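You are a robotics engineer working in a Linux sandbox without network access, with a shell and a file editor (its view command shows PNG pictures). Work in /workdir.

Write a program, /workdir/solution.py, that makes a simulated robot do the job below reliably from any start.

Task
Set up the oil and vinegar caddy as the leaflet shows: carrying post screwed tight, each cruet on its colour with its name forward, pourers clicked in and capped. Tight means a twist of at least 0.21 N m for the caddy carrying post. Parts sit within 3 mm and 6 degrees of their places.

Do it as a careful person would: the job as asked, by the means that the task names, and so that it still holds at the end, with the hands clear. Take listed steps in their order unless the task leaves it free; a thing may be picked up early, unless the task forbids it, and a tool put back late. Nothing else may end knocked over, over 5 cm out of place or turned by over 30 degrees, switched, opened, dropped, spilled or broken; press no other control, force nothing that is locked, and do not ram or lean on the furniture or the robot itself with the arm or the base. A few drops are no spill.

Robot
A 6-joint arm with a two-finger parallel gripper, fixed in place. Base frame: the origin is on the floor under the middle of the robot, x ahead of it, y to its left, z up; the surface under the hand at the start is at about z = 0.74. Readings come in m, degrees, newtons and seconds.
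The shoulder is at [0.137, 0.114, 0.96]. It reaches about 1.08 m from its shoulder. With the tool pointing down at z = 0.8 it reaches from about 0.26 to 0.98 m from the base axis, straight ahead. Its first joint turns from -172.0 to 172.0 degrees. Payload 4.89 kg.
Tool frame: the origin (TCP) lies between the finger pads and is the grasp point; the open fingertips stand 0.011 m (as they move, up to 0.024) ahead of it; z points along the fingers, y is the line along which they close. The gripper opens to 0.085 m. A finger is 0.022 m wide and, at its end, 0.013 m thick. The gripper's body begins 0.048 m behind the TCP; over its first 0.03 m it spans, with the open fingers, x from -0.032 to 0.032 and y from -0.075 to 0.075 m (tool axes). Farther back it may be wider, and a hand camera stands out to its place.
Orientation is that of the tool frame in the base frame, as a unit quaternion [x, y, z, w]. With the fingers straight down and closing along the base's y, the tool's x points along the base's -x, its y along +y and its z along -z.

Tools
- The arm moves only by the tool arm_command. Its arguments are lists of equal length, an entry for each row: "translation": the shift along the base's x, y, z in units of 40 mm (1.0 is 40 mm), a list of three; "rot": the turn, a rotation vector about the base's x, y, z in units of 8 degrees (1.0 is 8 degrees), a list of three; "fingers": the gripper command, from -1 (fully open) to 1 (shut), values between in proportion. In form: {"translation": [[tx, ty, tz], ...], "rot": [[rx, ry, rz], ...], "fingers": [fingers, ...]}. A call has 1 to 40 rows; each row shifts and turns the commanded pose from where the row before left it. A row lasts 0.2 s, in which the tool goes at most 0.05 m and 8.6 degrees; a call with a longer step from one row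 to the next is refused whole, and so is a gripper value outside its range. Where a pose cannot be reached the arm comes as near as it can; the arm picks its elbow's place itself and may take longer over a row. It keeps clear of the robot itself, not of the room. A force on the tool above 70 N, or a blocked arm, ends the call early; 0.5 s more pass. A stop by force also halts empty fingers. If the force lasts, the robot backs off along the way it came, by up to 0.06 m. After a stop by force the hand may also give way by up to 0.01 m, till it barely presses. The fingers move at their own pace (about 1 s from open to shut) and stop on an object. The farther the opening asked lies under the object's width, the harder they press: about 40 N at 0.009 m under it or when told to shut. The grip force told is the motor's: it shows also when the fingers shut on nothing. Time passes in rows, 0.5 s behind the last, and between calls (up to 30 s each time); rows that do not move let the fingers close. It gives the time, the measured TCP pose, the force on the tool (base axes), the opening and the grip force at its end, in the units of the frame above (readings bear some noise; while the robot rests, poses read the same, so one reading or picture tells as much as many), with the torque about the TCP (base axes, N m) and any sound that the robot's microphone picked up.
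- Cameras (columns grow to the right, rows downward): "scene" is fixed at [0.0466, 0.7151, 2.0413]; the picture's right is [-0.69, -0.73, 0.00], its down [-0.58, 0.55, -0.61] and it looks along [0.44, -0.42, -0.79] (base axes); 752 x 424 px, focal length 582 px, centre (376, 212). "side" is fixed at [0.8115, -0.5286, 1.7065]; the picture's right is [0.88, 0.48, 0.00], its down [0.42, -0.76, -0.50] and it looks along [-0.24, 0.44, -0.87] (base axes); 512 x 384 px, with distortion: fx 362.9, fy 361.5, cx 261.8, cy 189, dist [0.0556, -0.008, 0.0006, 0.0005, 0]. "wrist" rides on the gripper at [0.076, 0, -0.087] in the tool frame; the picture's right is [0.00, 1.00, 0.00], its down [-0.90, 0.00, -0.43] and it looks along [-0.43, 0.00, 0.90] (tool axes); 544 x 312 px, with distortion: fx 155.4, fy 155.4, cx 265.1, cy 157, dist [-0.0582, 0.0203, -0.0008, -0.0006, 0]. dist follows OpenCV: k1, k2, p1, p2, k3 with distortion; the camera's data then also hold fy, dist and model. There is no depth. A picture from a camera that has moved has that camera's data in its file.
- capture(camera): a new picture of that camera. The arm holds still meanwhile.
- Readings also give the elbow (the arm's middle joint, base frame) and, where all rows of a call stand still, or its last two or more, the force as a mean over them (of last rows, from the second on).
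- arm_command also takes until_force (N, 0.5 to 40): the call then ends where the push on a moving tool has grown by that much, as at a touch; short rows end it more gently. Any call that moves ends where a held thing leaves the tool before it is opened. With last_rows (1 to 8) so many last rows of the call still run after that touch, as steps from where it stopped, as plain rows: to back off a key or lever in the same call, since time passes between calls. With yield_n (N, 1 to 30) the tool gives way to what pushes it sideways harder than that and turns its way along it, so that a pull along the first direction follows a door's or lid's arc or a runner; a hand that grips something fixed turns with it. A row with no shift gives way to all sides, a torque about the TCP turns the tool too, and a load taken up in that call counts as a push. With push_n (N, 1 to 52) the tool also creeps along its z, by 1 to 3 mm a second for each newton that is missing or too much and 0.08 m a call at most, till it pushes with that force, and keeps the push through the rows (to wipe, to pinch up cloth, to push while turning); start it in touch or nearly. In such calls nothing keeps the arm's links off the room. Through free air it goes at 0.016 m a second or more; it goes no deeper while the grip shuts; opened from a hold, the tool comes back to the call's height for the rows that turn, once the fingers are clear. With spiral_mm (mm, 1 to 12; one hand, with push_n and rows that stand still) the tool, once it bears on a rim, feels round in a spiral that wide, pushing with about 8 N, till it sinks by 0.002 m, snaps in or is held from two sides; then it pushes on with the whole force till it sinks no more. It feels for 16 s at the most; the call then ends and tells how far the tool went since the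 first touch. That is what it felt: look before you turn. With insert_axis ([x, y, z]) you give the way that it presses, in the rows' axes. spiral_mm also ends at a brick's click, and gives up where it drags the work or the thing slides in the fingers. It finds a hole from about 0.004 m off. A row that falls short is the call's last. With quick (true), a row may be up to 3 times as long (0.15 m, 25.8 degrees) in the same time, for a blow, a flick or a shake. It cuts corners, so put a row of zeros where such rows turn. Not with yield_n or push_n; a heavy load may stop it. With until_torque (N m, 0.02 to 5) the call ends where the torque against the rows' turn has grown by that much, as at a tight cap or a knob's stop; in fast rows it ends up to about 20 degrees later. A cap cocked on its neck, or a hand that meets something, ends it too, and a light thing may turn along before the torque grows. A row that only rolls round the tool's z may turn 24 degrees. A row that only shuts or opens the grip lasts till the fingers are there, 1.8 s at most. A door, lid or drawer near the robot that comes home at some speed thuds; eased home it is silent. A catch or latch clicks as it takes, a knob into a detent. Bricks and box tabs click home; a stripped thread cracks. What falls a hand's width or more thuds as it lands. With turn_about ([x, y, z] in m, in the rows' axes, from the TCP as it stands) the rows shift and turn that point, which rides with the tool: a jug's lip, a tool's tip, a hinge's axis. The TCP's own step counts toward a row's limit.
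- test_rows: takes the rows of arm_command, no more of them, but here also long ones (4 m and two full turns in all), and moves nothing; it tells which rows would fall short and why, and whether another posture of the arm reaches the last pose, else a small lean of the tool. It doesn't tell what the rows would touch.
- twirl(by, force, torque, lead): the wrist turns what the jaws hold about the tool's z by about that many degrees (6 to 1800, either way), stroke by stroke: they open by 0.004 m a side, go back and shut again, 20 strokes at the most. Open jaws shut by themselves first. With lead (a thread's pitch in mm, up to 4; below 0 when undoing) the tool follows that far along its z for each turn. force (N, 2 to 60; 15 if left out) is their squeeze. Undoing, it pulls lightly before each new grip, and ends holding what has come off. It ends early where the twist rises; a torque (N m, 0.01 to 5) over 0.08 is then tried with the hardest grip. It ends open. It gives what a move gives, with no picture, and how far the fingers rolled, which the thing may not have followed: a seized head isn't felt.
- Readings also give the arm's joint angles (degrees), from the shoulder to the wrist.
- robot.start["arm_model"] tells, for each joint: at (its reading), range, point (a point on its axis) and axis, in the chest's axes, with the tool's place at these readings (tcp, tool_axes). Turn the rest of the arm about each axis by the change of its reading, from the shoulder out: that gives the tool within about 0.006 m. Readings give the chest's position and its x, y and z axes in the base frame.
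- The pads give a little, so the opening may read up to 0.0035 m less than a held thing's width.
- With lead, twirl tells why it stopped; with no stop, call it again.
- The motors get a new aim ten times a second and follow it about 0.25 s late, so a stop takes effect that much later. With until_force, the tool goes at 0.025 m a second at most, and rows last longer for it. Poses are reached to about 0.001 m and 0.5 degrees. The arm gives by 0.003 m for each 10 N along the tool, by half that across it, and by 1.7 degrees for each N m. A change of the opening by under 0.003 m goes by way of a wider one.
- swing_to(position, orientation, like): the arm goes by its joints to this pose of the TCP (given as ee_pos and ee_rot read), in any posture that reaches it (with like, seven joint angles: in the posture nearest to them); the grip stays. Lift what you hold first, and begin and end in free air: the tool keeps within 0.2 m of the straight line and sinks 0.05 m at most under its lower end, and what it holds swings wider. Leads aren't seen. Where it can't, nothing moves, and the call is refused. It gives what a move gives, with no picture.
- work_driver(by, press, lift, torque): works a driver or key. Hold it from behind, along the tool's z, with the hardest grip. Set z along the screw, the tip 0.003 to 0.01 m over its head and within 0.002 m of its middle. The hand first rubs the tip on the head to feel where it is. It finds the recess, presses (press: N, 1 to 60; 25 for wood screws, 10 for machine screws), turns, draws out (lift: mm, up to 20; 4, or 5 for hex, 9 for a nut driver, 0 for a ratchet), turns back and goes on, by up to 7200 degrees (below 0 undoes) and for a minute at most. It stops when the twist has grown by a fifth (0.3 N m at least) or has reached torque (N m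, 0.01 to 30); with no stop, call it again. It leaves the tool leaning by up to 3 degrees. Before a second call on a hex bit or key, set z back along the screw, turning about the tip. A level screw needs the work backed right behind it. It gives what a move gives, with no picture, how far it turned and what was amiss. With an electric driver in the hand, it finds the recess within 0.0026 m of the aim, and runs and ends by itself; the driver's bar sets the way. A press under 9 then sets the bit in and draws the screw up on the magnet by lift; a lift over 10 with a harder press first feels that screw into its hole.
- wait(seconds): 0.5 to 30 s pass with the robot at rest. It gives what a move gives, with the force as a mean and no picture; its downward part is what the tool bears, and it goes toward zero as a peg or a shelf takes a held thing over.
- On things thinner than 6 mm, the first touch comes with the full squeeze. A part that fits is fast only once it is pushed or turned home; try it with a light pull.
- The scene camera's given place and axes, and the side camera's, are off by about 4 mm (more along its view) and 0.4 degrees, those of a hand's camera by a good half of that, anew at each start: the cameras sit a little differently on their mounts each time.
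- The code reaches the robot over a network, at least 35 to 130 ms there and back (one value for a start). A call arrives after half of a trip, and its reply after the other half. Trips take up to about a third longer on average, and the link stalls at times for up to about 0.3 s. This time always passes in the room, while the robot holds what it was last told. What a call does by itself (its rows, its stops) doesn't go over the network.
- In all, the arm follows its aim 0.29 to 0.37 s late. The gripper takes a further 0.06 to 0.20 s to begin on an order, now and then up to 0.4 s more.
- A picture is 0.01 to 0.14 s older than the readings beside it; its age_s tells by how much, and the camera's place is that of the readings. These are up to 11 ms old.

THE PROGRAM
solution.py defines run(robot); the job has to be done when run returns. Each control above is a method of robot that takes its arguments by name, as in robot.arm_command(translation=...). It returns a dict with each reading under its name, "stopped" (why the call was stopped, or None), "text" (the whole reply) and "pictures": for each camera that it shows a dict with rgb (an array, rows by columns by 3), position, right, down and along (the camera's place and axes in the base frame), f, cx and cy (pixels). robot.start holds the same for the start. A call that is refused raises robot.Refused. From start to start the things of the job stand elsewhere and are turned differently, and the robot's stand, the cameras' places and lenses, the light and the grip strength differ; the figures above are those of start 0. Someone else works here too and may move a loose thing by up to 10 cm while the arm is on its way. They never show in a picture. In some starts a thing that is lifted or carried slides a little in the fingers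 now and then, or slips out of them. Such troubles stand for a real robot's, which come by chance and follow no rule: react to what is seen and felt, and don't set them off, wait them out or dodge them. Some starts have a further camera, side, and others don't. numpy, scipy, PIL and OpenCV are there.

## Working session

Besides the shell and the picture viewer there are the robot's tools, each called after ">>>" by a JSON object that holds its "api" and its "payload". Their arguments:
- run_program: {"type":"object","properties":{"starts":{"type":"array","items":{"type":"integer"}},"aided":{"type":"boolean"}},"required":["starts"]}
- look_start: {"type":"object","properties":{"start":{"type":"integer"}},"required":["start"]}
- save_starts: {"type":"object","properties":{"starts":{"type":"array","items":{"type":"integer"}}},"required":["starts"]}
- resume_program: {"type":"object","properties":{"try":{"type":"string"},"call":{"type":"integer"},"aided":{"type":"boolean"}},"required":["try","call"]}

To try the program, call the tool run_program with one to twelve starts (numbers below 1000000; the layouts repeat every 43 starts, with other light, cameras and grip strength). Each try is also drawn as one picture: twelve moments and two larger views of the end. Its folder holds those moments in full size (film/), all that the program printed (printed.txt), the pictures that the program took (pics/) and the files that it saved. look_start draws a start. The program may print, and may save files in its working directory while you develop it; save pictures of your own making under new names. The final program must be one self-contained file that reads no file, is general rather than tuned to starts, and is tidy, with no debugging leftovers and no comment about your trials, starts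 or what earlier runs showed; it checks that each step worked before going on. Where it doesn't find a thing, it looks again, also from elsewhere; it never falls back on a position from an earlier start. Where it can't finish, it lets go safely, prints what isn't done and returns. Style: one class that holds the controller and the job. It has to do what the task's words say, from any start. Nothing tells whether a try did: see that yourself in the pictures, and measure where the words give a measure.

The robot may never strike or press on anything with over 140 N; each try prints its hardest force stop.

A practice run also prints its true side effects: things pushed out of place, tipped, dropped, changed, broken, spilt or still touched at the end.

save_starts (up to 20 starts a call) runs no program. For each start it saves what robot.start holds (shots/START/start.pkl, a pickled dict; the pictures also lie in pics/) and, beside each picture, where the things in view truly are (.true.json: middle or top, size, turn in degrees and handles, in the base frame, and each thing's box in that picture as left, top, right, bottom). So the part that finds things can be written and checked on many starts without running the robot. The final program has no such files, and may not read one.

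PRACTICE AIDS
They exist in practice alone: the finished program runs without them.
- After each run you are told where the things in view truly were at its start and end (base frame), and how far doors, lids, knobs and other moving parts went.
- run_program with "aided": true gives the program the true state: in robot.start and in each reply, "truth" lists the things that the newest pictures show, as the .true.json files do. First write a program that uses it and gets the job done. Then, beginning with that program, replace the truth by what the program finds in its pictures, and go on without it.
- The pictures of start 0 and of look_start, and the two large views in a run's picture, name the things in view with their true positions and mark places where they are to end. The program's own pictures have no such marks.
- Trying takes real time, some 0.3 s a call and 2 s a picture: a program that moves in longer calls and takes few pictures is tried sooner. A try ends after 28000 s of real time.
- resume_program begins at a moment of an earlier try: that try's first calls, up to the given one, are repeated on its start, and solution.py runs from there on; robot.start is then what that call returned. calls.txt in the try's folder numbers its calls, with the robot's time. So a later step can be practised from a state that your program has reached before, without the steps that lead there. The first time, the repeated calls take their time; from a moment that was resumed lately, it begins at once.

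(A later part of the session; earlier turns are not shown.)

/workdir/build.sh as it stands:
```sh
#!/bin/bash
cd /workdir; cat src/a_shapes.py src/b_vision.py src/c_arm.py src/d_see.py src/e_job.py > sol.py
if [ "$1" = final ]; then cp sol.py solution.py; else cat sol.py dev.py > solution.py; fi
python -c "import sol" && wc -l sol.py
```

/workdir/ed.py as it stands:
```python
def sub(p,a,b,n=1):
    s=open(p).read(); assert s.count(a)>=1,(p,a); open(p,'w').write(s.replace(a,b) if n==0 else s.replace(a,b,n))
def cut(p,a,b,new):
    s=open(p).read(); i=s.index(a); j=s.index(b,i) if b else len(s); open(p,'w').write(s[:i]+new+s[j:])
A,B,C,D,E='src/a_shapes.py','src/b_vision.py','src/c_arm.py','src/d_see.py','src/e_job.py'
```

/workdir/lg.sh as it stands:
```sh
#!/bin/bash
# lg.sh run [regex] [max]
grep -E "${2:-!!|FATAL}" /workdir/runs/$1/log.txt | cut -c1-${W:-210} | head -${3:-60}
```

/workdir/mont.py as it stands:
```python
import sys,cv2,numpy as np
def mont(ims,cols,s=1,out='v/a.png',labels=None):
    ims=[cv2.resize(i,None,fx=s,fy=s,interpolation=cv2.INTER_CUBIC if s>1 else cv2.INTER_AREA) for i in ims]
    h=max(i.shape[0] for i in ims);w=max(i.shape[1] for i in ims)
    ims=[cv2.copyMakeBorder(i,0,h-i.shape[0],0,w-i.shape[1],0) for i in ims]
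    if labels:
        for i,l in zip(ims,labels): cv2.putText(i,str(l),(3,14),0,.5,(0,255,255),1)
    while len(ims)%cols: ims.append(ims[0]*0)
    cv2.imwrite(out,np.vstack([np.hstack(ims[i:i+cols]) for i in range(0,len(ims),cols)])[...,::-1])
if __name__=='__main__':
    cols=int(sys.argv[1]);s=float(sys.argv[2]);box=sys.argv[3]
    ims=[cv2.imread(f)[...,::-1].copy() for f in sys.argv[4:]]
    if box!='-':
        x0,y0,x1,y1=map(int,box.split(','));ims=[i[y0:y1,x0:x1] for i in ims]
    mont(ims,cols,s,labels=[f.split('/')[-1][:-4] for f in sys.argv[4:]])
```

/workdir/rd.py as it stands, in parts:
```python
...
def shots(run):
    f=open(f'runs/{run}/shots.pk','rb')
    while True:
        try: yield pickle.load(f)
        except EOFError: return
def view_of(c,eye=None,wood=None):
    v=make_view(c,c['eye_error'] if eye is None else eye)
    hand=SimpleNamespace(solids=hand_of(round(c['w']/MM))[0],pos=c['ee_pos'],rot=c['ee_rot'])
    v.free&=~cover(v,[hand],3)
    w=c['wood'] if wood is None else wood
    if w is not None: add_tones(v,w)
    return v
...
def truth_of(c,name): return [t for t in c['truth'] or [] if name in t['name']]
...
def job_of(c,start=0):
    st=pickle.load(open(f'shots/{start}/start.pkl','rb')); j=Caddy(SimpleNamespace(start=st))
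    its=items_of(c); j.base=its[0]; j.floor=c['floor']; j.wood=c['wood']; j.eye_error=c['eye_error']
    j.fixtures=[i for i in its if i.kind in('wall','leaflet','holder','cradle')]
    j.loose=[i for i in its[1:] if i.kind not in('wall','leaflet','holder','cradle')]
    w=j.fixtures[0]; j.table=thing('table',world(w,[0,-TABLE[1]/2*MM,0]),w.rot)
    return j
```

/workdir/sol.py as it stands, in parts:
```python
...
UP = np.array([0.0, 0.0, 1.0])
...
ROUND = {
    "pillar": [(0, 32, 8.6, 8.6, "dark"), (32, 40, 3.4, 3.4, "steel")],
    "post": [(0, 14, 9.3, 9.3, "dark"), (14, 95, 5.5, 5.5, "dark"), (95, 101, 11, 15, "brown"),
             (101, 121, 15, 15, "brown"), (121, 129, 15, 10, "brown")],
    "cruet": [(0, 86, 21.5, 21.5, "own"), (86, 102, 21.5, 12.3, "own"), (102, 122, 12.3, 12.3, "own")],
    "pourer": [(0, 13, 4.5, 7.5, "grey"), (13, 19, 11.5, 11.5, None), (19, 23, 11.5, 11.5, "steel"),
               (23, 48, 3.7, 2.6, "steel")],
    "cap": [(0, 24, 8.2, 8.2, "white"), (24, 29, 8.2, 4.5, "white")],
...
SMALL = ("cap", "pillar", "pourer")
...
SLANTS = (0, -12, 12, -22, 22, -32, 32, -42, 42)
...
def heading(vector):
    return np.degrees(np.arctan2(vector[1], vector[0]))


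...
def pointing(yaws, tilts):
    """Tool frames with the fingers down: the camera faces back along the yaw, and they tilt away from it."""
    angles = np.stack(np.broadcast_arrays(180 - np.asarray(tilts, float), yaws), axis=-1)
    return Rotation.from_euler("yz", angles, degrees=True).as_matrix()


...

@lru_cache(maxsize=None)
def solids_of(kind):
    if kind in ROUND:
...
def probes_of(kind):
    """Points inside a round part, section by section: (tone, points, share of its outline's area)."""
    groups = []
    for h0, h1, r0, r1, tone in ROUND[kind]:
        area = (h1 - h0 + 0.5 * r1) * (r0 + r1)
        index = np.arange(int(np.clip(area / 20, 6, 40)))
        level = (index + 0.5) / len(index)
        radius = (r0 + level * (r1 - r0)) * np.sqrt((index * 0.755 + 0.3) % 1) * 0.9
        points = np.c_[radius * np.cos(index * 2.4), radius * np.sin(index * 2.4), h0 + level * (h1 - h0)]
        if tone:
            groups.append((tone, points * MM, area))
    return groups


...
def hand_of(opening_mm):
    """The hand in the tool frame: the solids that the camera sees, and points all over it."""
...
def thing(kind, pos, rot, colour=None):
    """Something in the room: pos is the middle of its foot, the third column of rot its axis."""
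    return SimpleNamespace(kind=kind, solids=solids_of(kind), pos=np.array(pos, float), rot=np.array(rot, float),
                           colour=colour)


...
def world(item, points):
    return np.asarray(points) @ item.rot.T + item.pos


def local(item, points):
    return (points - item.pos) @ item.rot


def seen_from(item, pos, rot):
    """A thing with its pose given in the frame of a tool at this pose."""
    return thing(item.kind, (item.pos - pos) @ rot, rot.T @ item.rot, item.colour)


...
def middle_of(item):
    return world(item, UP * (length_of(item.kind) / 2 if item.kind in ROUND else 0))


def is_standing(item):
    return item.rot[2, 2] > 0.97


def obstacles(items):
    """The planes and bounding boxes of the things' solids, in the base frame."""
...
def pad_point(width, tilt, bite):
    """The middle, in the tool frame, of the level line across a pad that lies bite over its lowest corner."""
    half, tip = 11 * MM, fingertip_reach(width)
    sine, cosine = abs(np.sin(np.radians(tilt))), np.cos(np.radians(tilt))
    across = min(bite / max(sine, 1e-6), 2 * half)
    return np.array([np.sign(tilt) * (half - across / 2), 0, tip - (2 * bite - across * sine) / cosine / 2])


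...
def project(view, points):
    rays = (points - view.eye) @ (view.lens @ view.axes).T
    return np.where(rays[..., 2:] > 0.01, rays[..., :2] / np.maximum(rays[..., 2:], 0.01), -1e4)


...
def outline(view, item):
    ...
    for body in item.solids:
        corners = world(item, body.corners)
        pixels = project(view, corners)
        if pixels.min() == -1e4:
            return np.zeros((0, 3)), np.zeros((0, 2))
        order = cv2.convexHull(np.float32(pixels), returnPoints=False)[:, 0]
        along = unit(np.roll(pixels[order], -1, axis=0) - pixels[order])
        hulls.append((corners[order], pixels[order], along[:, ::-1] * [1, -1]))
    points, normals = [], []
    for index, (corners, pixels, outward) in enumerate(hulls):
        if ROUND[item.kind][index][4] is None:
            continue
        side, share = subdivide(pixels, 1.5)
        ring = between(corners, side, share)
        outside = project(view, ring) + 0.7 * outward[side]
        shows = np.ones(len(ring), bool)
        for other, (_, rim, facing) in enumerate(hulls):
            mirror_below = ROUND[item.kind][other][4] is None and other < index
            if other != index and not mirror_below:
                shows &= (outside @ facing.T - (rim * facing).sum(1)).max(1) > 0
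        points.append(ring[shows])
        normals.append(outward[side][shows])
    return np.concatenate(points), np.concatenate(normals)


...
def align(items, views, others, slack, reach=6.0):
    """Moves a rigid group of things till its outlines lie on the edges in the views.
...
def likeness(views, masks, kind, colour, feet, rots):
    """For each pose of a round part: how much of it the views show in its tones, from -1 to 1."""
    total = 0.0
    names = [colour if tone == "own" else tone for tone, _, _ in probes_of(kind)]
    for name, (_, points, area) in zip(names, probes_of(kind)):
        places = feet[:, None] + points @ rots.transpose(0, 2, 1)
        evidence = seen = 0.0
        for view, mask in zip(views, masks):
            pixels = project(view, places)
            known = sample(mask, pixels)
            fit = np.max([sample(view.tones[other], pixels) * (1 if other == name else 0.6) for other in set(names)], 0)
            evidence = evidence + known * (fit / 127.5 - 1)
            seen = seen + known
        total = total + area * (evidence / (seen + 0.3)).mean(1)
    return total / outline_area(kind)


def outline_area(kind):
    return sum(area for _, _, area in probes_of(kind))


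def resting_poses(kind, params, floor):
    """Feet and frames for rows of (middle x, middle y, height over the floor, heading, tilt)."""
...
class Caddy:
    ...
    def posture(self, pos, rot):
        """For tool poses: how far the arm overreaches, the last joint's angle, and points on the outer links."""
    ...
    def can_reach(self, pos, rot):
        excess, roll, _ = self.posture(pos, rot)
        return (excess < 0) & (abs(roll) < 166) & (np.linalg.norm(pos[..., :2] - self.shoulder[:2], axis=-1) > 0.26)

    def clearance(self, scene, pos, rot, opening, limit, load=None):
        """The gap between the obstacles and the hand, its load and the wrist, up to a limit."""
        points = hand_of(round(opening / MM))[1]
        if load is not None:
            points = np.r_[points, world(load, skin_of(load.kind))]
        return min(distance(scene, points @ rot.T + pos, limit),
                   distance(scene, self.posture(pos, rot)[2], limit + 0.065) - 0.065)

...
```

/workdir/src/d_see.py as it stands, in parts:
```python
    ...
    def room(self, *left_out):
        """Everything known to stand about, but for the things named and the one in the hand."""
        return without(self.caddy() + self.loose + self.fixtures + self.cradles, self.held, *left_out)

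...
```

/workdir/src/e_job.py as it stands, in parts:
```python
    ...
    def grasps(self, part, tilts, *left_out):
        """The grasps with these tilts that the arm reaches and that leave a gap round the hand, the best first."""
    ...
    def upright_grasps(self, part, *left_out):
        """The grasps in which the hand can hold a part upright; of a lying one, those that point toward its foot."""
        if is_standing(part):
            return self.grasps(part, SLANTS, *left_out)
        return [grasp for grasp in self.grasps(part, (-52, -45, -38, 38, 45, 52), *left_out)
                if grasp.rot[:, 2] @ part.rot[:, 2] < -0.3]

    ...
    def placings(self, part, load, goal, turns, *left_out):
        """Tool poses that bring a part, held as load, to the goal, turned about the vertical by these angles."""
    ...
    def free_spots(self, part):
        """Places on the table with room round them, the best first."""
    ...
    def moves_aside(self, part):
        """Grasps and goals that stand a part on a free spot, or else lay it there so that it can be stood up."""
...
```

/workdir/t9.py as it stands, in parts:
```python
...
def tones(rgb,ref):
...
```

View /workdir/runs/019_start0/film.png

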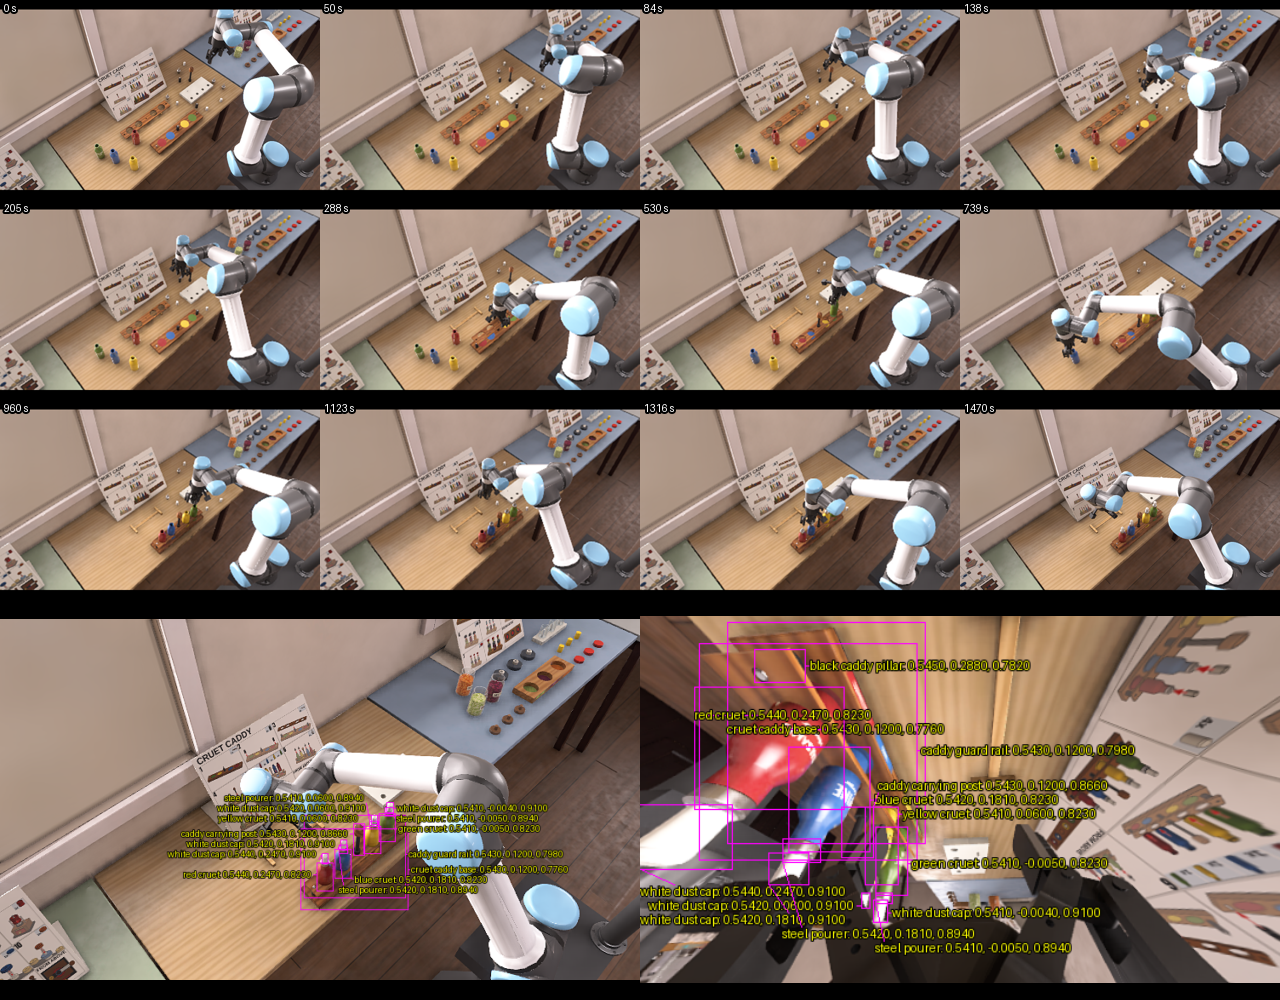

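```bash
cd /workdir; W=200 ./lg.sh 019_start0 "pourer|cap|twirl|torque|last_look|face_f|snap" 70 | grep -v held
```

```text
    pourer@[765.9  -6.4 764.1] t0 L0.68 S0.72 err[-116.1  225.6    0.1] t0
[169|52]      . twirl {'by': 1800, 'force': 15, 'torque': 0.32, 'lead': 1.0} [542.7 120.1 928.9] F [-0.3, -0.5, 0.2] w 0.0446 fingers rolled: 1050.0 | strokes: 7
[171|52]      . twirl {'by': 1800, 'force': 15, 'torque': 0.32, 'lead': 1.0} [543.7 120.3 928.9] F [-0.4, -0.3, 0.0] w 0.0446 fingers rolled: 408.0 | strokes: 5 | stopped: the twist at the wrist rose 
[174|52]      .  {'until_torque': 0.32} [543.6 120.3 929.1] F [0.1, -0.3, -0.3] w 0.0298 stopped in row 4: the torque grew by the amount asked
[213|62] face_forward (np.float64(0.6287149006349182), np.True_) cruet-green@[538.5  -5.5 823.1] t0 L0.55 S0.73 err[-1.5 -0.5  0.1] t0 dyaw -0.7
[267|76] face_forward (np.float64(0.03584041947607375), np.True_) cruet-yellow@[540.8  61.  823.1] t0 L0.81 S0.67 err[-1.2  0.   0.1] t0 dyaw 0.2
[318|88] face_forward (np.float64(0.3550080825301052), np.True_) cruet-blue@[542.  180.3 823.1] t0 L0.70 S0.72 err[-1.   0.3  0.1] t0 dyaw -0.2
[351|97] face_forward (np.float64(-1.2546841976521819), np.True_) cruet-red@[543.4 248.2 823.1] t0 L0.77 S0.73 err[-0.6  0.2  0.1] t0 dyaw 0.0
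[357|100] inspect pourer@[ 650.1 -341.5  764.1] t0 L0.87 S0.85 err[ 0.1 -0.5  0.1] t0
[364|101] pick pourer gap 12 tilt 0 w 23.7 F 40.1 inhand [ 1.   0.  41.7]
[372|102]      .  {'until_force': 4} [542.2  -4.6 912. ] F [0.5, -0.8, 0.4] w 0.0237 heard: snap | stopped in row 26: touch
[375|102] set_in ('pourer', 'green', -127) click True fast False base@[542.5 121.7 776.1] t0 L0.00 S0.00 err[-0.5  1.7  0.1] t0 dyaw 0.3
[379|104] check_seat off [-0.1  0.4  0.8] pourer@[540.3  -4.3 894.9] t0 L0.70 S0.72 err[-0.7  0.7  0.9] t0
[379|104] make_fast pourer click True
[379|104] mount ('pourer', 'green', -127) t 977.5 cpu 75
[385|107] inspect pourer@[ 569.6 -346.3  764.1] t0 L0.82 S0.82 err[0.6 0.7 0.1] t0
[392|108] pick pourer gap 12 tilt 0 w 23.7 F 39.5 inhand [-0.2  0.  40.9]
[400|109]      .  {'until_force': 4} [541.7  61.9 911.3] F [-1.5, 1.2, -0.2] w 0.0237 heard: snap | stopped in row 26: touch
[403|109] set_in ('pourer', 'yellow', -60) click True fast False base@[543.1 121.7 776.1] t0 L0.00 S0.00 err[0.1 1.7 0.1] t0 dyaw 0.5
[407|111] check_seat off [-0.8 -0.3  1.4] pourer@[540.4  60.6 895.5] t0 L0.64 S0.71 err[-0.6  0.6  1.5] t0
[407|111] make_fast pourer click True
[407|111] mount ('pourer', 'yellow', -60) t 1035.6 cpu 79
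[413|114] inspect pourer@[ 882.7 -232.1  764.1] t0 L0.73 S0.77 err[ 0.7 -0.1  0.1] t0
[420|115] pick pourer gap 12 tilt 0 w 24.0 F 39.3 inhand [ 0.5  0.  41.9]
[428|116]      .  {'until_force': 4} [542.1 180.7 912. ] F [1.2, 0.3, 0.5] w 0.024 heard: snap | stopped in row 27: touch
[431|116] set_in ('pourer', 'blue', 60) click True fast False base@[542.7 121.  776.1] t0 L0.00 S0.00 err[-0.3  1.   0.1] t0 dyaw 0.5
[435|118] check_seat off [-0.7  1.   0.9] pourer@[540.9 181.7 895. ] t0 L0.69 S0.71 err[-1.1  0.7  1. ] t0
[435|118] make_fast pourer click True
[435|118] mount ('pourer', 'blue', 60) t 1096.0 cpu 84
[441|121] inspect pourer@[765.7  -6.6 764.1] t0 L0.86 S0.93 err[ 224.7   -1.6 -129.9] t0
[448|122] pick pourer gap 12 tilt 0 w 23.8 F 39.9 inhand [ 0.6  0.  40. ]
[456|123]      .  {'until_force': 4} [543.9 248.  910.1] F [0.6, 0.8, 0.3] w 0.0236 heard: snap | stopped in row 26: touch
[459|123] set_in ('pourer', 'red', 127) click True fast False base@[542.5 120.8 776.1] t0 L0.00 S0.00 err[-0.5  0.8  0.1] t0 dyaw 0.6
[463|125] check_seat off [-0.  -0.2  0.5] pourer@[543.  247.5 894.5] t0 L0.57 S0.69 err[ 1.  66.5  0.5] t0
[463|125] make_fast pourer click True
[463|125] mount ('pourer', 'red', 127) t 1154.0 cpu 88
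[467|127] inspect cap@[ 510.7 -247.8  754.6] t0 L0.84 S0.95 err[-0.3  0.2  0.6] t0
[474|128] pick cap gap 12 tilt 0 w 15.9 F 39.3 inhand [-0.   0.  31.6]
[485|129] set_in ('cap', 'green', -127) click False fast True base@[542.8 121.2 776.1] t0 L0.00 S0.00 err[-0.2  1.2  0.1] t0 dyaw 0.5
[489|131] check_seat off [0.2 1.8 1.4] cap@[540.6  -3.4 911. ] t0 L0.85 S0.62 err[-0.4  0.6  1. ] t0
[489|131] mount ('cap', 'green', -127) t 1211.1 cpu 93
[493|133] inspect cap@[ 909.2 -319.8  754.6] t0 L0.87 S0.98 err[-0.8  1.2  0.6] t0
[500|134] pick cap gap 12 tilt 0 w 16.1 F 40.1 inhand [-0.6  0.  30.4]
[511|135] set_in ('cap', 'yellow', -60) click False fast True base@[542.6 121.3 776.1] t0 L0.00 S0.00 err[-0.4  1.3  0.1] t0 dyaw 0.6
[515|137] check_seat off [-0.  -0.1  1.7] cap@[541.1  60.7 911.3] t0 L0.80 S0.60 err[-0.9  0.7  1.3] t0
[515|137] mount ('cap', 'yellow', -60) t 1270.9 cpu 97
[519|139] inspect cap@[689.  -21.  754.6] t0 L0.68 S0.99 err[-0.   0.   0.6] t0
[526|140] pick cap gap 12 tilt 0 w 15.7 F 39.5 inhand [ 0.2  0.  30.9]
[537|141] set_in ('cap', 'blue', 60) click False fast True base@[542.5 121.  776.1] t0 L0.00 S0.00 err[-0.5  1.   0.1] t0 dyaw 0.6
[541|143] check_seat off [-0.9  0.7  2.1] cap@[540.6 181.7 911.6] t0 L0.81 S0.80 err[-1.4  0.7  1.6] t0
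[541|143] mount ('cap', 'blue', 60) t 1326.1 cpu 101
[545|145] inspect cap@[ 528.3 -127.   754.6] t0 L0.80 S1.00 err[-0.7  1.   0.6] t0
[552|146] pick cap gap 12 tilt 0 w 15.8 F 39.6 inhand [ 1.6  0.  32.4]
[563|147] set_in ('cap', 'red', 127) click False fast True base@[542.5 120.9 776.1] t0 L0.00 S0.00 err[-0.5  0.9  0.1] t0 dyaw 0.7
[567|149] check_seat off [ 0.3 -0.6  2.1] cap@[543.4 247.5 911.7] t0 L0.85 S0.69 err[-0.6  0.5  1.7] t0
[567|149] mount ('cap', 'red', 127) t 1381.2 cpu 105
[571|151] check_seat off [ 0.2 -0.4  2.8] cap@[540.5  -4.4 912.4] t0 L0.87 S0.66 err[-0.5 -0.4  2.4] t0
[571|151] mount ('cap', 'green', -127) t 1388.0 cpu 107
[575|153] face_forward (np.float64(1.2522745377690399), np.True_) cruet-green@[540.   -4.7 823.1] t0 L0.55 S0.72 err[-1.   0.3  0.1] t0 dyaw -0.7
[575|153] last_look ('cap', 'green', -127) t 1401.6
[579|155] check_seat off [-1.4  0.6  2.9] cap@[540.   60.9 912.5] t0 L0.41 S0.53 err[-2.   0.9  2.5] t0
[579|155] mount ('cap', 'yellow', -60) t 1408.0 cpu 109
```

```bash
cd /workdir && sed -n 1,32p runs/019_start2/log.txt | cut -c1-200; echo ...; grep -n -B8 -A22 "slipped" runs/019_start2/log.txt | cut -c1-230; echo; tail -12 runs/019_start16/log.txt | cut -c1-200; grep -B6 -A8 '!!' runs/019_start25/log.txt | cut -c1-200
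```

```text
[19|9] get_bearings eye [-0.8 -1.7 -1. ] [-2.7  0.4  2.3] floor 0.7398 wood [ 20.8  31.2 455.4] ['wall', 'leaflet', 'holder']
[65|30] survey 16 loose, fixtures ['wall', 'leaflet', 'holder'] cpu 36
    post@[ 586.8 -429.4  754.9] t92 L0.49 S0.58 err[ 30.8   3.6 -12.1] t90
    pourer@[ 354.5 -531.1  763.8] t0 L0.62 S0.67 err[-39.5 -38.1  -0.2] t0
[71|33] inspect post@[ 589.1 -430.   757.8] t92 L0.51 S0.29 err[33.1  3.  -9.2] t90
[71|33] stand_aside post False
[71|33] !! make_room RuntimeError('there is no room for the hand at the post')  make_room
[117|54] survey 16 loose, fixtures ['wall', 'leaflet', 'holder'] cpu 76
    post@[ 557.4 -432.9  766.4] t90 L0.66 S0.77 err[ 1.4  0.1 -0.6] t90
    pourer@[ 354.5 -531.1  763.8] t0 L0.74 S0.74 err[-39.5 -38.1  -0.2] t0
[123|57] inspect post@[ 527.6 -445.   756.2] t88 L0.53 S0.33 err[-28.4 -12.  -10.8] t90
[123|57] stand_aside post False
[123|57] !! make_room RuntimeError('there is no room for the hand at the post')  make_room
[169|78] survey 16 loose, fixtures ['wall', 'leaflet', 'holder'] cpu 118
    post@[ 557.  -433.1  766.4] t90 L0.68 S0.81 err[ 1.  -0.1 -0.6] t90
    pourer@[ 354.5 -531.   763.8] t0 L0.59 S0.73 err[-39.5 -38.   -0.2] t0
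[175|81] inspect post@[ 557.1 -433.3  765.9] t90 L0.62 S0.78 err[ 1.1 -0.3 -1.1] t90
[182|82] pick post gap 2 tilt 38 w 29.4 F 35.0 inhand [-86.6   0.   84.4]
[187|82]      .  {'until_force': 2} [840.9 -50.6 859.2] F [-1.0, 0.6, 0.2] w 0.0294 stopped in row 27: touch
[190|82] put_down post [835.3 -63.2 739.8]
[190|82] stand_aside post True
[194|84] inspect pillar@[ 205.7 -793.6  759.8] t0 L0.61 S0.97 err[ 0.7  0.4 -0.2] t0
[201|85] pick pillar gap 12 tilt 0 w 17.9 F 35.0 inhand [-0.2  0.  35.8]
[205|86]    held pillar@[ 404.  -448.   909.1] t0 L0.00 S0.00 err[0.  0.  0.1] t0
[208|86]      .  {'until_force': 4} [ 316.6 -457.4  817.6] F [-0.3, -0.4, 0.3] w 0.0179 
[209|86]      .  {'until_force': 4} [ 316.2 -457.5  797.6] F [-0.5, -0.3, -0.6] w 0.0179 stopped in row 22: touch
[210|86]      .  {'push_n': 10, 'insert_axis': [0, 0, -1]} [ 316.2 -457.6  797.6] F [-2.3, 2.3, 9.5] w 0.0179 
[213|86] set_in ('pillar', None, -168) click False fast True base@[ 434.5 -337.3  775.8] t0 L0.00 S0.00 err[ 1.5 -0.3 -0.2] t0 dyaw -0.4
[217|88] check_seat off [0.1 0.1 0.4] pillar@[ 317.2 -457.3  782.2] t0 L0.58 S0.97 err[ 1.2 -0.3  0.2] t0
[217|88] mount ('pillar', None, -168) t 487.9 cpu 123
[221|90] inspect pillar@[ 174.2 -501.   759.8] t0 L0.60 S1.00 err[ 1.2 -0.  -0.2] t0
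[228|91] pick pillar gap 12 tilt 0 w 18.0 F 34.9 inhand [-0.6  0.  35.6]
...
119-[496|157]      .  {'until_force': 4} [ 393.4 -376.3  911.2] F [-1.0, 0.1, 0.6] w 0.0243 heard: snap | stopped in row 26: touch
120-[499|157] set_in ('pourer', 'yellow', -60) click True fast False base@[ 433.9 -332.9  775.8] t0 L0.00 S0.00 err[ 1.9  0.1 -0.2] t0 dyaw 0.7
121-[503|159] check_seat off [0.1 0.7 1.1] pourer@[ 393.6 -374.4  894.9] t0 L0.62 S0.77 err[ 1.6 -0.4  0.9] t0
122-[503|159] make_fast pourer click True
123-[503|159] mount ('pourer', 'yellow', -60) t 1314.8 cpu 175
124-[509|162] inspect pourer@[ 485.  -757.   763.8] t0 L0.79 S0.78 err[ 1.  -1.  -0.2] t0
125-[516|163] pick pourer gap 12 tilt 12 w 23.8 F 35.1 inhand [ 3.8  0.  40.8]
126-[519|163]      .  {} [ 481.9 -756.6  993. ] F [1.3, 0.3, 1.2] w 0.0 stopped in row 9: the held thing left the tool
127:[519|163] !! set_in RuntimeError('the pourer slipped out of the fingers')  send
128-[565|184] survey 6 loose, fixtures ['wall', 'leaflet', 'holder'] cpu 200
129-    pourer@[ 354.6 -531.3  763.8] t0 L0.79 S0.74 err[   9.6 -108.3 -130.2] t0
130-    pourer@[ 501.4 -795.4  752.5] t110 L0.85 S0.62 err[ 5.4 -7.4  0.5] t90
131-[571|187] inspect pourer@[ 354.6 -531.3  763.8] t0 L0.73 S0.75 err[   9.6 -108.3 -130.2] t0
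132-[578|188] pick pourer gap 4 tilt 32 w 24.1 F 34.3 inhand [-15.5   0.   37.5]
133-[582|189]    held pourer@[ 514.7 -362.9  975.9] t44 L0.00 S0.00 err[122.7  11.1  81.9] t0
134-[585|189]      .  {'until_force': 4} [ 483.  -293.8  932.4] F [0.9, 0.3, -0.1] w 0.0241 
135-[586|189]      .  {'until_force': 4} [ 482.9 -293.6  909.9] F [-0.7, 0.4, -1.3] w 0.0241 heard: snap | stopped in row 26: touch
136-[589|189] set_in ('pourer', 'blue', 60) click True fast False base@[ 433.6 -333.   775.8] t0 L0.00 S0.00 err[ 1.6 -0.  -0.2] t0 dyaw 0.7
137-[593|191] check_seat off [-0.3 -0.4  1.2] pourer@[ 476.7 -290.5  894.9] t0 L0.87 S0.79 err[84.7 83.5  0.9] t0
138-[593|191] make_fast pourer click True
139-[593|191] mount ('pourer', 'blue', 60) t 1519.6 cpu 213
140-[599|194] inspect cap@[ 497.9 -792.4  754.3] t0 L0.77 S0.53 err[100.9 -28.4   0.3] t0
141-[599|194] !! mount RuntimeError('no pourer is to be seen')  fetch
142-[645|215] survey 5 loose, fixtures ['wall', 'leaflet', 'holder'] cpu 229
143-    pourer@[ 498.  -790.8  752.5] t89 L0.90 S0.55 err[ 2.  -2.8  0.5] t90
144-[651|218] inspect cap@[ 497.7 -792.3  754.3] t0 L0.73 S0.55 err[100.7 -28.3   0.3] t0
145-[651|218] !! mount RuntimeError('no pourer is to be seen')  fetch
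146-[697|239] survey 5 loose, fixtures ['wall', 'leaflet', 'holder'] cpu 245
147-    pourer@[ 498.3 -791.5  751.8] t89 L0.88 S0.68 err[ 2.3 -3.5 -0.2] t90
148-[703|242] inspect pourer@[ 496.9 -789.9  753. ] t84 L0.88 S0.46 err[ 0.9 -1.9  1. ] t90
149-[703|242] stand_aside pourer False

[716|238] stand_aside pourer False
[720|240] inspect cap@[ 716.7 -152.2  754.2] t0 L0.55 S0.86 err[0.7 0.8 0.2] t0
[720|240] stand_aside cap False
[720|240] !! make_room RuntimeError('there is no room for the hand at the pourer')  make_room
[766|261] survey 5 loose, fixtures ['wall', 'leaflet', 'holder'] cpu 223
    pourer@[ 723.8 -165.8  752.3] t97 L0.79 S0.54 err[-1.2  0.2  0.3] t90
[772|264] inspect pourer@[ 728.8 -166.1  752.9] t77 L0.85 S0.59 err[ 3.8 -0.1  0.9] t90
[772|264] stand_aside pourer False
[776|266] inspect cap@[ 716.8 -152.1  754.2] t0 L0.56 S0.88 err[0.8 0.9 0.2] t0
[776|266] stand_aside cap False
[776|266] !! make_room RuntimeError('there is no room for the hand at the pourer')  make_room
[779|266] end cpu 228.066451022
[550|145]      .  {'until_force': 4} [627.   76.9 955.1] F [0.6, -0.4, 0.2] w 0.0157 
[551|145]      .  {'until_force': 4} [627.7  77.9 925.8] F [1.3, 0.2, 1.4] w 0.0157 stopped in row 33: touch
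[554|145] set_in ('cap', 'yellow', -60) click False fast True base@[630.6 137.6 775.8] t0 L0.00 S0.00 err[ 1.6  0.6 -0.2] t0 dyaw -0.5
[558|147] check_seat off [ 0.4 -0.9  2.5] cap@[627.   77.2 911.8] t0 L0.86 S0.65 err[ 1.  -0.8  1.8] t0
[558|147] mount ('cap', 'yellow', -60) t 1412.3 cpu 106
[562|149] inspect cap@[831.7 -89.5 754.3] t0 L0.60 S0.95 err[ 0.7 -0.5  0.3] t0
[564|150] !! pick RuntimeError("the cap isn't where it was")  pick
[610|171] survey 2 loose, fixtures ['wall', 'leaflet', 'holder'] cpu 125
    
[614|173] inspect cap@[765.8 -55.2 754.3] t0 L0.87 S0.93 err[ 1.8 -0.2  0.3] t0
[621|174] pick cap gap 12 tilt 0 w 15.9 F 43.1 inhand [ 0.4  0.  31.5]
[625|175]    held cap@[691.3 171.8 982.9] t0 L0.00 S0.00 err[ 1.3 -0.2 -0.1] t0
[628|175]      .  {'until_force': 4} [639.4 198.6 954.6] F [-0.2, -1.2, 0.4] w 0.0159 
[629|175]      .  {'until_force': 4} [638.3 198.5 926.5] F [0.0, -1.2, 1.3] w 0.0159 stopped in row 32: touch
[632|175] set_in ('cap', 'blue', 60) click False fast True base@[630.8 137.3 775.8] t0 L0.00 S0.00 err[ 1.8  0.3 -0.2] t0 dyaw -0.5
```

```bash
cd /workdir && cat > t22.py <<'E'
from rd import *
from mont import mont
def lying_truth(t,kind):
    return t
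ims=[]
for run,idx in (('019_start2',[191,192,193]),('019_start16',[261,262,263])):
    S={i:c for i,c in enumerate(shots(run)) if i in idx}
    for i in idx:
        c=S[i]; v=view_of(c)
        t=[t for t in truth_of(c,'pourer') if t['tilt']>45][0]
        u=project(v,np.array([t['centre']]))[0]; x,y=map(int,u)
        ims.append(cv2.copyMakeBorder(v.rgb,80,80,100,100,0)[y+45:y+115,x+55:x+145])
    print(t)
mont(ims,3,5)
E
python t22.py
```

```text
{'name': 'steel pourer', 'centre': [0.496, -0.788, 0.752], 'size': [0.024, 0.024, 0.048], 'yaw': 27.0, 'tilt': 90, 'foot_top_z': [0.735, 0.769]}
{'name': 'steel pourer', 'centre': [0.725, -0.166, 0.752], 'size': [0.024, 0.024, 0.048], 'yaw': 89.0, 'tilt': 90, 'foot_top_z': [0.735, 0.768]}
```

View /workdir/v/a.png

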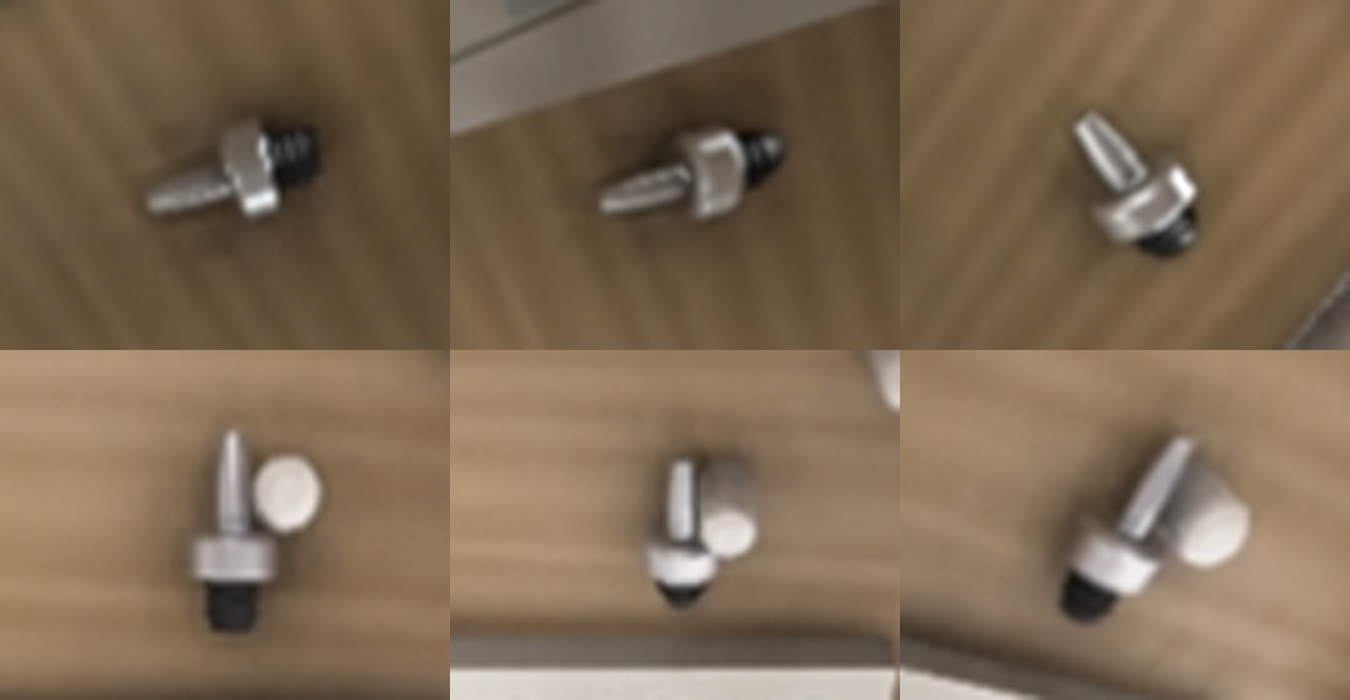

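```bash
cd /workdir && cat > t23.py <<'E'
from rd import *
import sol
S=[c for i,c in enumerate(shots('019_start2')) if i in (239,240,241)]
c=S[-1]; j=job_of(c,2); j.cradles=[i for i in j.fixtures if i.kind=='cradle']
print(j.shoulder, [(i.kind,i.pos) for i in j.loose if i.kind in SMALL])
p=[i for i in j.loose if i.kind=='pourer' and not is_standing(i)][0]
print(p.pos,p.rot[:,2], heading(p.pos-j.shoulder))
for yaw in heading(p.rot[:,2])+np.array([0,180]):
  for tilt in (-42,-22,0,22,42):
    rot=pointing(yaw,tilt); print(round(yaw),tilt,j.posture(middle_of(p)+.02*UP,rot)[:2])
E
python t23.py; cat > t24.py <<'E'
# dimension check of the pourer on standing and lying views, by edge support
from rd import *
import sol
cases=[]
for run in ('019_start0','019_start2','019_start16','019_start25'):
    grp={}
    for i,c in enumerate(shots(run)):
        if 'inspect' in c['who'] and c['subject'][0]=='pourer': grp.setdefault(c['subject'][4],[]).append(c)
    for g in grp.values():
        c=g[0]; m=c['subject'][2]+c['subject'][3][:,2]*.024
        t=min(truth_of(c,'pourer'),key=lambda t:np.linalg.norm(t['centre']-m))
        if np.linalg.norm(t['centre']-m)<.02: cases.append((run,t,[view_of(x) for x in g],c['subject']))
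pickle.dump(cases,open('/tmp/pc.pk','wb'))
for run,t,V,s in cases: print(run,t['centre'],t['tilt'],t['yaw'],heading(s[3][:,2]))
E
python t24.py
```

```text
[0.06 0.   0.96] [('pillar', array([ 0.32, -0.45,  0.76])), ('pillar', array([ 0.55, -0.21,  0.76])), ('pourer', array([ 0.34, -0.42,  0.87])), ('pourer', array([ 0.39, -0.37,  0.87])), ('pourer', array([ 0.48, -0.29,  0.87])), ('cap', array([ 0.31, -0.74,  0.74])), ('cap', array([ 0.4 , -0.77,  0.74])), ('cap', array([ 0.26, -0.4 ,  0.74])), ('cap', array([ 0.23, -0.42,  0.74])), ('pourer', array([ 0.51, -0.81,  0.75]))]
[ 0.51 -0.81  0.75] [-0.47  0.88  0.02] -61.042569650248716
118 -42 (np.float64(-0.14494892726685238), np.float64(172.8263777121249))
118 -22 (np.float64(-0.09493962343054096), np.float64(171.86693623832096))
118 0 (np.float64(-0.008479099903489828), np.float64(172.12318294292996))
118 22 (np.float64(0.0914636813488241), np.float64(173.3616761373386))
118 42 (np.float64(0.1803506285256531), np.float64(175.03054179644874))
298 -42 (np.float64(0.18035062852565298), np.float64(-4.969458203551306))
298 -22 (np.float64(0.0914636813488241), np.float64(-6.638323862661404))
298 0 (np.float64(-0.008479099903489828), np.float64(-7.876817057070044))
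298 22 (np.float64(-0.09493962343054096), np.float64(-8.133063761679027))
298 42 (np.float64(-0.1449489272668526), np.float64(-7.173622287875093))
019_start0 [0.65, -0.341, 0.764] 0 -171.0 0.0
019_start0 [0.569, -0.347, 0.764] 0 -150.0 0.0
019_start0 [0.882, -0.232, 0.764] 0 109.0 0.0
019_start2 [0.399, -0.252, 0.764] 0 -151.0 0.0
019_start2 [0.394, -0.493, 0.764] 0 9.0 0.0
019_start2 [0.484, -0.756, 0.764] 0 -47.0 0.0
019_start2 [0.496, -0.788, 0.752] 90 27.0 -47.37746506750144
019_start2 [0.496, -0.788, 0.752] 90 27.0 118.78322892334661
019_start2 [0.496, -0.788, 0.752] 90 27.0 118.33534987305002
019_start2 [0.496, -0.788, 0.752] 90 27.0 119.32887792096886
019_start2 [0.496, -0.788, 0.752] 90 27.0 119.47700177223392
019_start2 [0.496, -0.788, 0.752] 90 27.0 127.40207234553013
019_start16 [0.85, -0.356, 0.764] 0 106.0 0.0
019_start16 [0.701, -0.37, 0.764] 0 -117.0 0.0
019_start16 [0.725, -0.166, 0.752] 90 89.0 179.48655368185277
019_start16 [0.725, -0.166, 0.752] 90 89.0 -179.98495145822847
019_start16 [0.725, -0.166, 0.752] 90 89.0 179.13681464270223
019_start16 [0.725, -0.166, 0.752] 90 89.0 179.1627479379901
019_start16 [0.725, -0.166, 0.752] 90 89.0 -179.93789312448882
019_start16 [0.725, -0.166, 0.752] 90 89.0 178.69992324350767
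019_start25 [0.786, -0.226, 0.764] 0 164.0 0.0
019_start25 [0.522, 0.125, 0.764] 0 -159.0 0.0
019_start25 [0.64, -0.142, 0.768] 0 -75.0 0.0
```

```bash
cd /workdir && cat >> t23.py <<'E'
print(len(j.grasps(p,SLANTS)),len(j.upright_grasps(p)),len(j.free_spots(p)))
n=0
for g,goal,turns in j.moves_aside(p):
    n+=1
    if n<4:
        load=seen_from(p,g.pos,g.rot); rot=goal.rot@load.rot.T; pos=goal.pos-rot@load.pos
        print(goal.pos,goal.rot[:,2],pos,rot[:,2],j.can_reach(pos,rot),(hand_of(37)[1]@rot[2]).min()+pos[2],len(j.placings(p,load,goal,turns)))
print(n)
spot=j.free_spots(p)[0]
feet,rots=resting_poses('pourer',np.array([[*spot[:2],0,heading(spot)+180,89]]),j.floor); goal=thing('pourer',feet[0],rots[0])
print(goal.pos,len(j.grasps(goal,(-52,-45,-38,38,45,52),p)),[g.rot[:,2]@goal.rot[:,2] for g in j.grasps(goal,(-52,-45,-38,38,45,52),p)])
E
python t23.py | tail -7
```

```text
298 -22 (np.float64(0.0914636813488241), np.float64(-6.638323862661404))
298 0 (np.float64(-0.008479099903489828), np.float64(-7.876817057070044))
298 22 (np.float64(-0.09493962343054096), np.float64(-8.133063761679027))
298 42 (np.float64(-0.1449489272668526), np.float64(-7.173622287875093))
0 0 114
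0
[ 0.27 -0.85  0.75] 1 [np.float64(-0.6293203910498376)]
```

```bash
cd /workdir && cat >> t23.py <<'E'
print('---')
for tilt in (0,-12,-22,-32,-42):
    rot=pointing(298,tilt); point=world(p,[0,0,.024]); pos=point-rot@pad_point(.0235,tilt,min(.012,point[2]-j.floor-.0025))
    hand=hand_of(24)[1]
    print(tilt,j.can_reach(pos,rot),j.can_reach(pos+.03*UP,rot),round((hand[hand[:,2]<-.04]@rot[2]).min()+pos[2],3),[(i.kind,round(g*1e3)) for i in j.room(p) for g in [j.clearance(obstacles([i]),pos,rot,.033,.012)] if g<.012])
print(local(j.table,p.pos))
E
python t23.py | tail -6
```

```text
0 True True 0.808 [('base', 12), ('pillar', 12), ('pillar', 12), ('rail', 12), ('post', 12), ('cruet', 12), ('cruet', 12), ('cruet', 12), ('cruet', 12), ('pourer', 12), ('pourer', 12), ('pourer', 12), ('cap', 12), ('cap', 12), ('cap', 12), ('cap', 12), ('wall', 12), ('leaflet', -11), ('holder', 12), ('cradle', 12), ('cradle', 12)]
-12 False False 0.805 [('base', 12), ('pillar', 12), ('pillar', 12), ('rail', 12), ('post', 12), ('cruet', 12), ('cruet', 12), ('cruet', 12), ('cruet', 12), ('pourer', 12), ('pourer', 12), ('pourer', 12), ('cap', 12), ('cap', 12), ('cap', 12), ('cap', 12), ('wall', -42), ('leaflet', -12), ('holder', 12), ('cradle', 12), ('cradle', 12)]
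-22 False False 0.8 [('base', 12), ('pillar', 12), ('pillar', 12), ('rail', 12), ('post', 12), ('cruet', 12), ('cruet', 12), ('cruet', 12), ('cruet', 12), ('pourer', 12), ('pourer', 12), ('pourer', 12), ('cap', 12), ('cap', 12), ('cap', 12), ('cap', 12), ('wall', -91), ('leaflet', -7), ('holder', 12), ('cradle', 12), ('cradle', 12)]
-32 False False 0.791 [('base', 12), ('pillar', 12), ('pillar', 12), ('rail', 12), ('post', 12), ('cruet', 12), ('cruet', 12), ('cruet', 12), ('cruet', 12), ('pourer', 12), ('pourer', 12), ('pourer', 12), ('cap', 12), ('cap', 12), ('cap', 12), ('cap', 12), ('wall', -132), ('leaflet', -2), ('holder', 12), ('cradle', 12), ('cradle', 12)]
-42 False False 0.781 [('base', 12), ('pillar', 12), ('pillar', 12), ('rail', 12), ('post', 12), ('cruet', 12), ('cruet', 12), ('cruet', 12), ('cruet', 12), ('pourer', 12), ('pourer', 12), ('pourer', 12), ('cap', 12), ('cap', 12), ('cap', 12), ('cap', 12), ('wall', -149), ('leaflet', 0), ('holder', 12), ('cradle', 12), ('cradle', 12)]
[0.31 0.23 0.01]
```

```bash
cd /workdir && python - <<'E'
import pickle,numpy as np
st=pickle.load(open('shots/0/start.pkl','rb')); print(st['arm_model']['range'])
E
python - <<'E'
from ed import *
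# pourer looks
sub(A,'''    "pourer": [(0, 13, 4.5, 7.5, "grey"), (13, 19, 11.5, 11.5, None), (19, 23, 11.5, 11.5, "steel"),
               (23, 48, 3.7, 2.6, "steel")],''','''    "pourer": [(0, 13, 4.5, 7.5, "dark"), (13, 19, 11.5, 11.5, "steel"), (19, 23, 11.5, 11.5, "steel"),
               (23, 48, 3.7, 2.6, "steel")],''')
sub(A,'''@lru_cache(maxsize=None)
def probes_of(kind):''','''def tones_of(kind, standing):
    """The tones of a round part's sections. A standing pourer's collar hides its stopper and mirrors the table."""
    return ["grey", None, "steel", "steel"] if kind == "pourer" and standing else [row[4] for row in ROUND[kind]]


@lru_cache(maxsize=None)
def probes_of(kind, standing):''')
sub(A,"    for h0, h1, r0, r1, tone in ROUND[kind]:\n        area","    for (h0, h1, r0, r1, _), tone in zip(ROUND[kind], tones_of(kind, standing)):\n        area")
sub(B,'''    points, normals = [], []
    for index, (corners, pixels, outward) in enumerate(hulls):
        if ROUND[item.kind][index][4] is None:''','''    points, normals, tones = [], [], tones_of(item.kind, is_standing(item))
    for index, (corners, pixels, outward) in enumerate(hulls):
        if tones[index] is None:''')
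sub(B,"ROUND[item.kind][other][4] is None and other < index","tones[other] is None and other < index")
sub(B,'''    total = 0.0
    names = [colour if tone == "own" else tone for tone, _, _ in probes_of(kind)]
    for name, (_, points, area) in zip(names, probes_of(kind)):''','''    total, probes = 0.0, probes_of(kind, bool(rots[0, 2, 2] > 0.97))
    names = [colour if tone == "own" else tone for tone, _, _ in probes]
    for name, (_, points, area) in zip(names, probes):''')
sub(B,'''    return total / outline_area(kind)


def outline_area(kind):
    return sum(area for _, _, area in probes_of(kind))
''','''    return total / sum(area for _, _, area in probes)
''')
E
./build.sh; cat > t25.py <<'E'
from rd import *
import sol
cases=pickle.load(open('/tmp/pc.pk','rb'))
for stop,spout,col in (((4.5,7.5),(3.7,2.6),(13,23)),((6,7.5),(3.7,2.6),(13,23)),((7,7.5),(3.7,2.6),(13,23)),((6,7.5),(4.5,2.6),(13,23)),((6,7.5),(4.5,2.2),(13,23)),((6,7.5),(5,2.6),(13,23)),((6,7.5),(4.5,2.6),(14,23)),((6,7.5),(4.5,2.6),(14,24)),((6,7.5),(4.5,2.6),(14,22))):
    ROUND['pourer']=[(0,col[0],*stop,'dark'),(col[0],19,11.5,11.5,'steel'),(19,col[1],11.5,11.5,'steel'),(col[1],48,*spout,'steel')]
    solids_of.cache_clear(); probes_of.cache_clear()
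    out={0:[],1:[]}
    for run,t,V,s in cases:
        ly=t['tilt']>45
        rot=Rotation.from_euler('yz',[90,t['yaw']+90],degrees=True).as_matrix() if ly else np.eye(3)
        p=thing('pourer',np.array(t['centre'])-rot[:,2]*.024,rot)
        sup,_=align([p],V,[],[.004,.004,.002,.08,.08,.15] if ly else [.004,.004,0,0,0,0],5)
        L=likeness(V,[v.free for v in V],'pourer',None,p.pos[None],p.rot[None])[0]
        out[ly].append([sup,L,np.linalg.norm(middle_of(p)-t['centre'])*1e3,np.degrees(np.arccos(min(1,p.rot[:,2]@rot[:,2])))])
    print(stop,spout,col,np.mean(out[0],0),np.mean(out[1],0),np.max(out[1],0)[2:])
E
python t25.py
```

```text
[[-170.0, 170.0], [-95.0, 112.0], [0.0, 0.0], [2.0, 164.0], [-66.0, 273.0], [-170.0, 170.0], [-175.0, 175.0]]
1627 sol.py
(4.5, 7.5) (3.7, 2.6) (13, 23) [0.78 0.75 1.18 0.  ] [0.66 0.77 1.34 1.  ] [1.63 1.99]
(6, 7.5) (3.7, 2.6) (13, 23) [0.74 0.74 1.16 0.  ] [0.7  0.75 1.02 1.84] [1.3  2.89]
(7, 7.5) (3.7, 2.6) (13, 23) [0.73 0.73 1.17 0.  ] [0.69 0.73 0.84 3.03] [1.06 3.87]
(6, 7.5) (4.5, 2.6) (13, 23) [0.74 0.74 1.16 0.  ] [0.72 0.75 1.06 1.6 ] [1.21 2.63]
(6, 7.5) (4.5, 2.2) (13, 23) [0.72 0.74 1.2  0.  ] [0.71 0.75 0.99 1.61] [1.21 2.43]
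(6, 7.5) (5, 2.6) (13, 23) [0.74 0.74 1.16 0.  ] [0.7  0.75 1.1  1.61] [1.31 2.73]
(6, 7.5) (4.5, 2.6) (14, 23) [0.73 0.74 1.16 0.  ] [0.74 0.74 1.31 2.21] [1.49 3.29]
(6, 7.5) (4.5, 2.6) (14, 24) [0.74 0.74 1.09 0.  ] [0.74 0.73 1.34 2.21] [1.54 2.82]
(6, 7.5) (4.5, 2.6) (14, 22) [0.71 0.75 1.24 0.  ] [0.72 0.75 1.29 2.04] [1.54 3.89]
```

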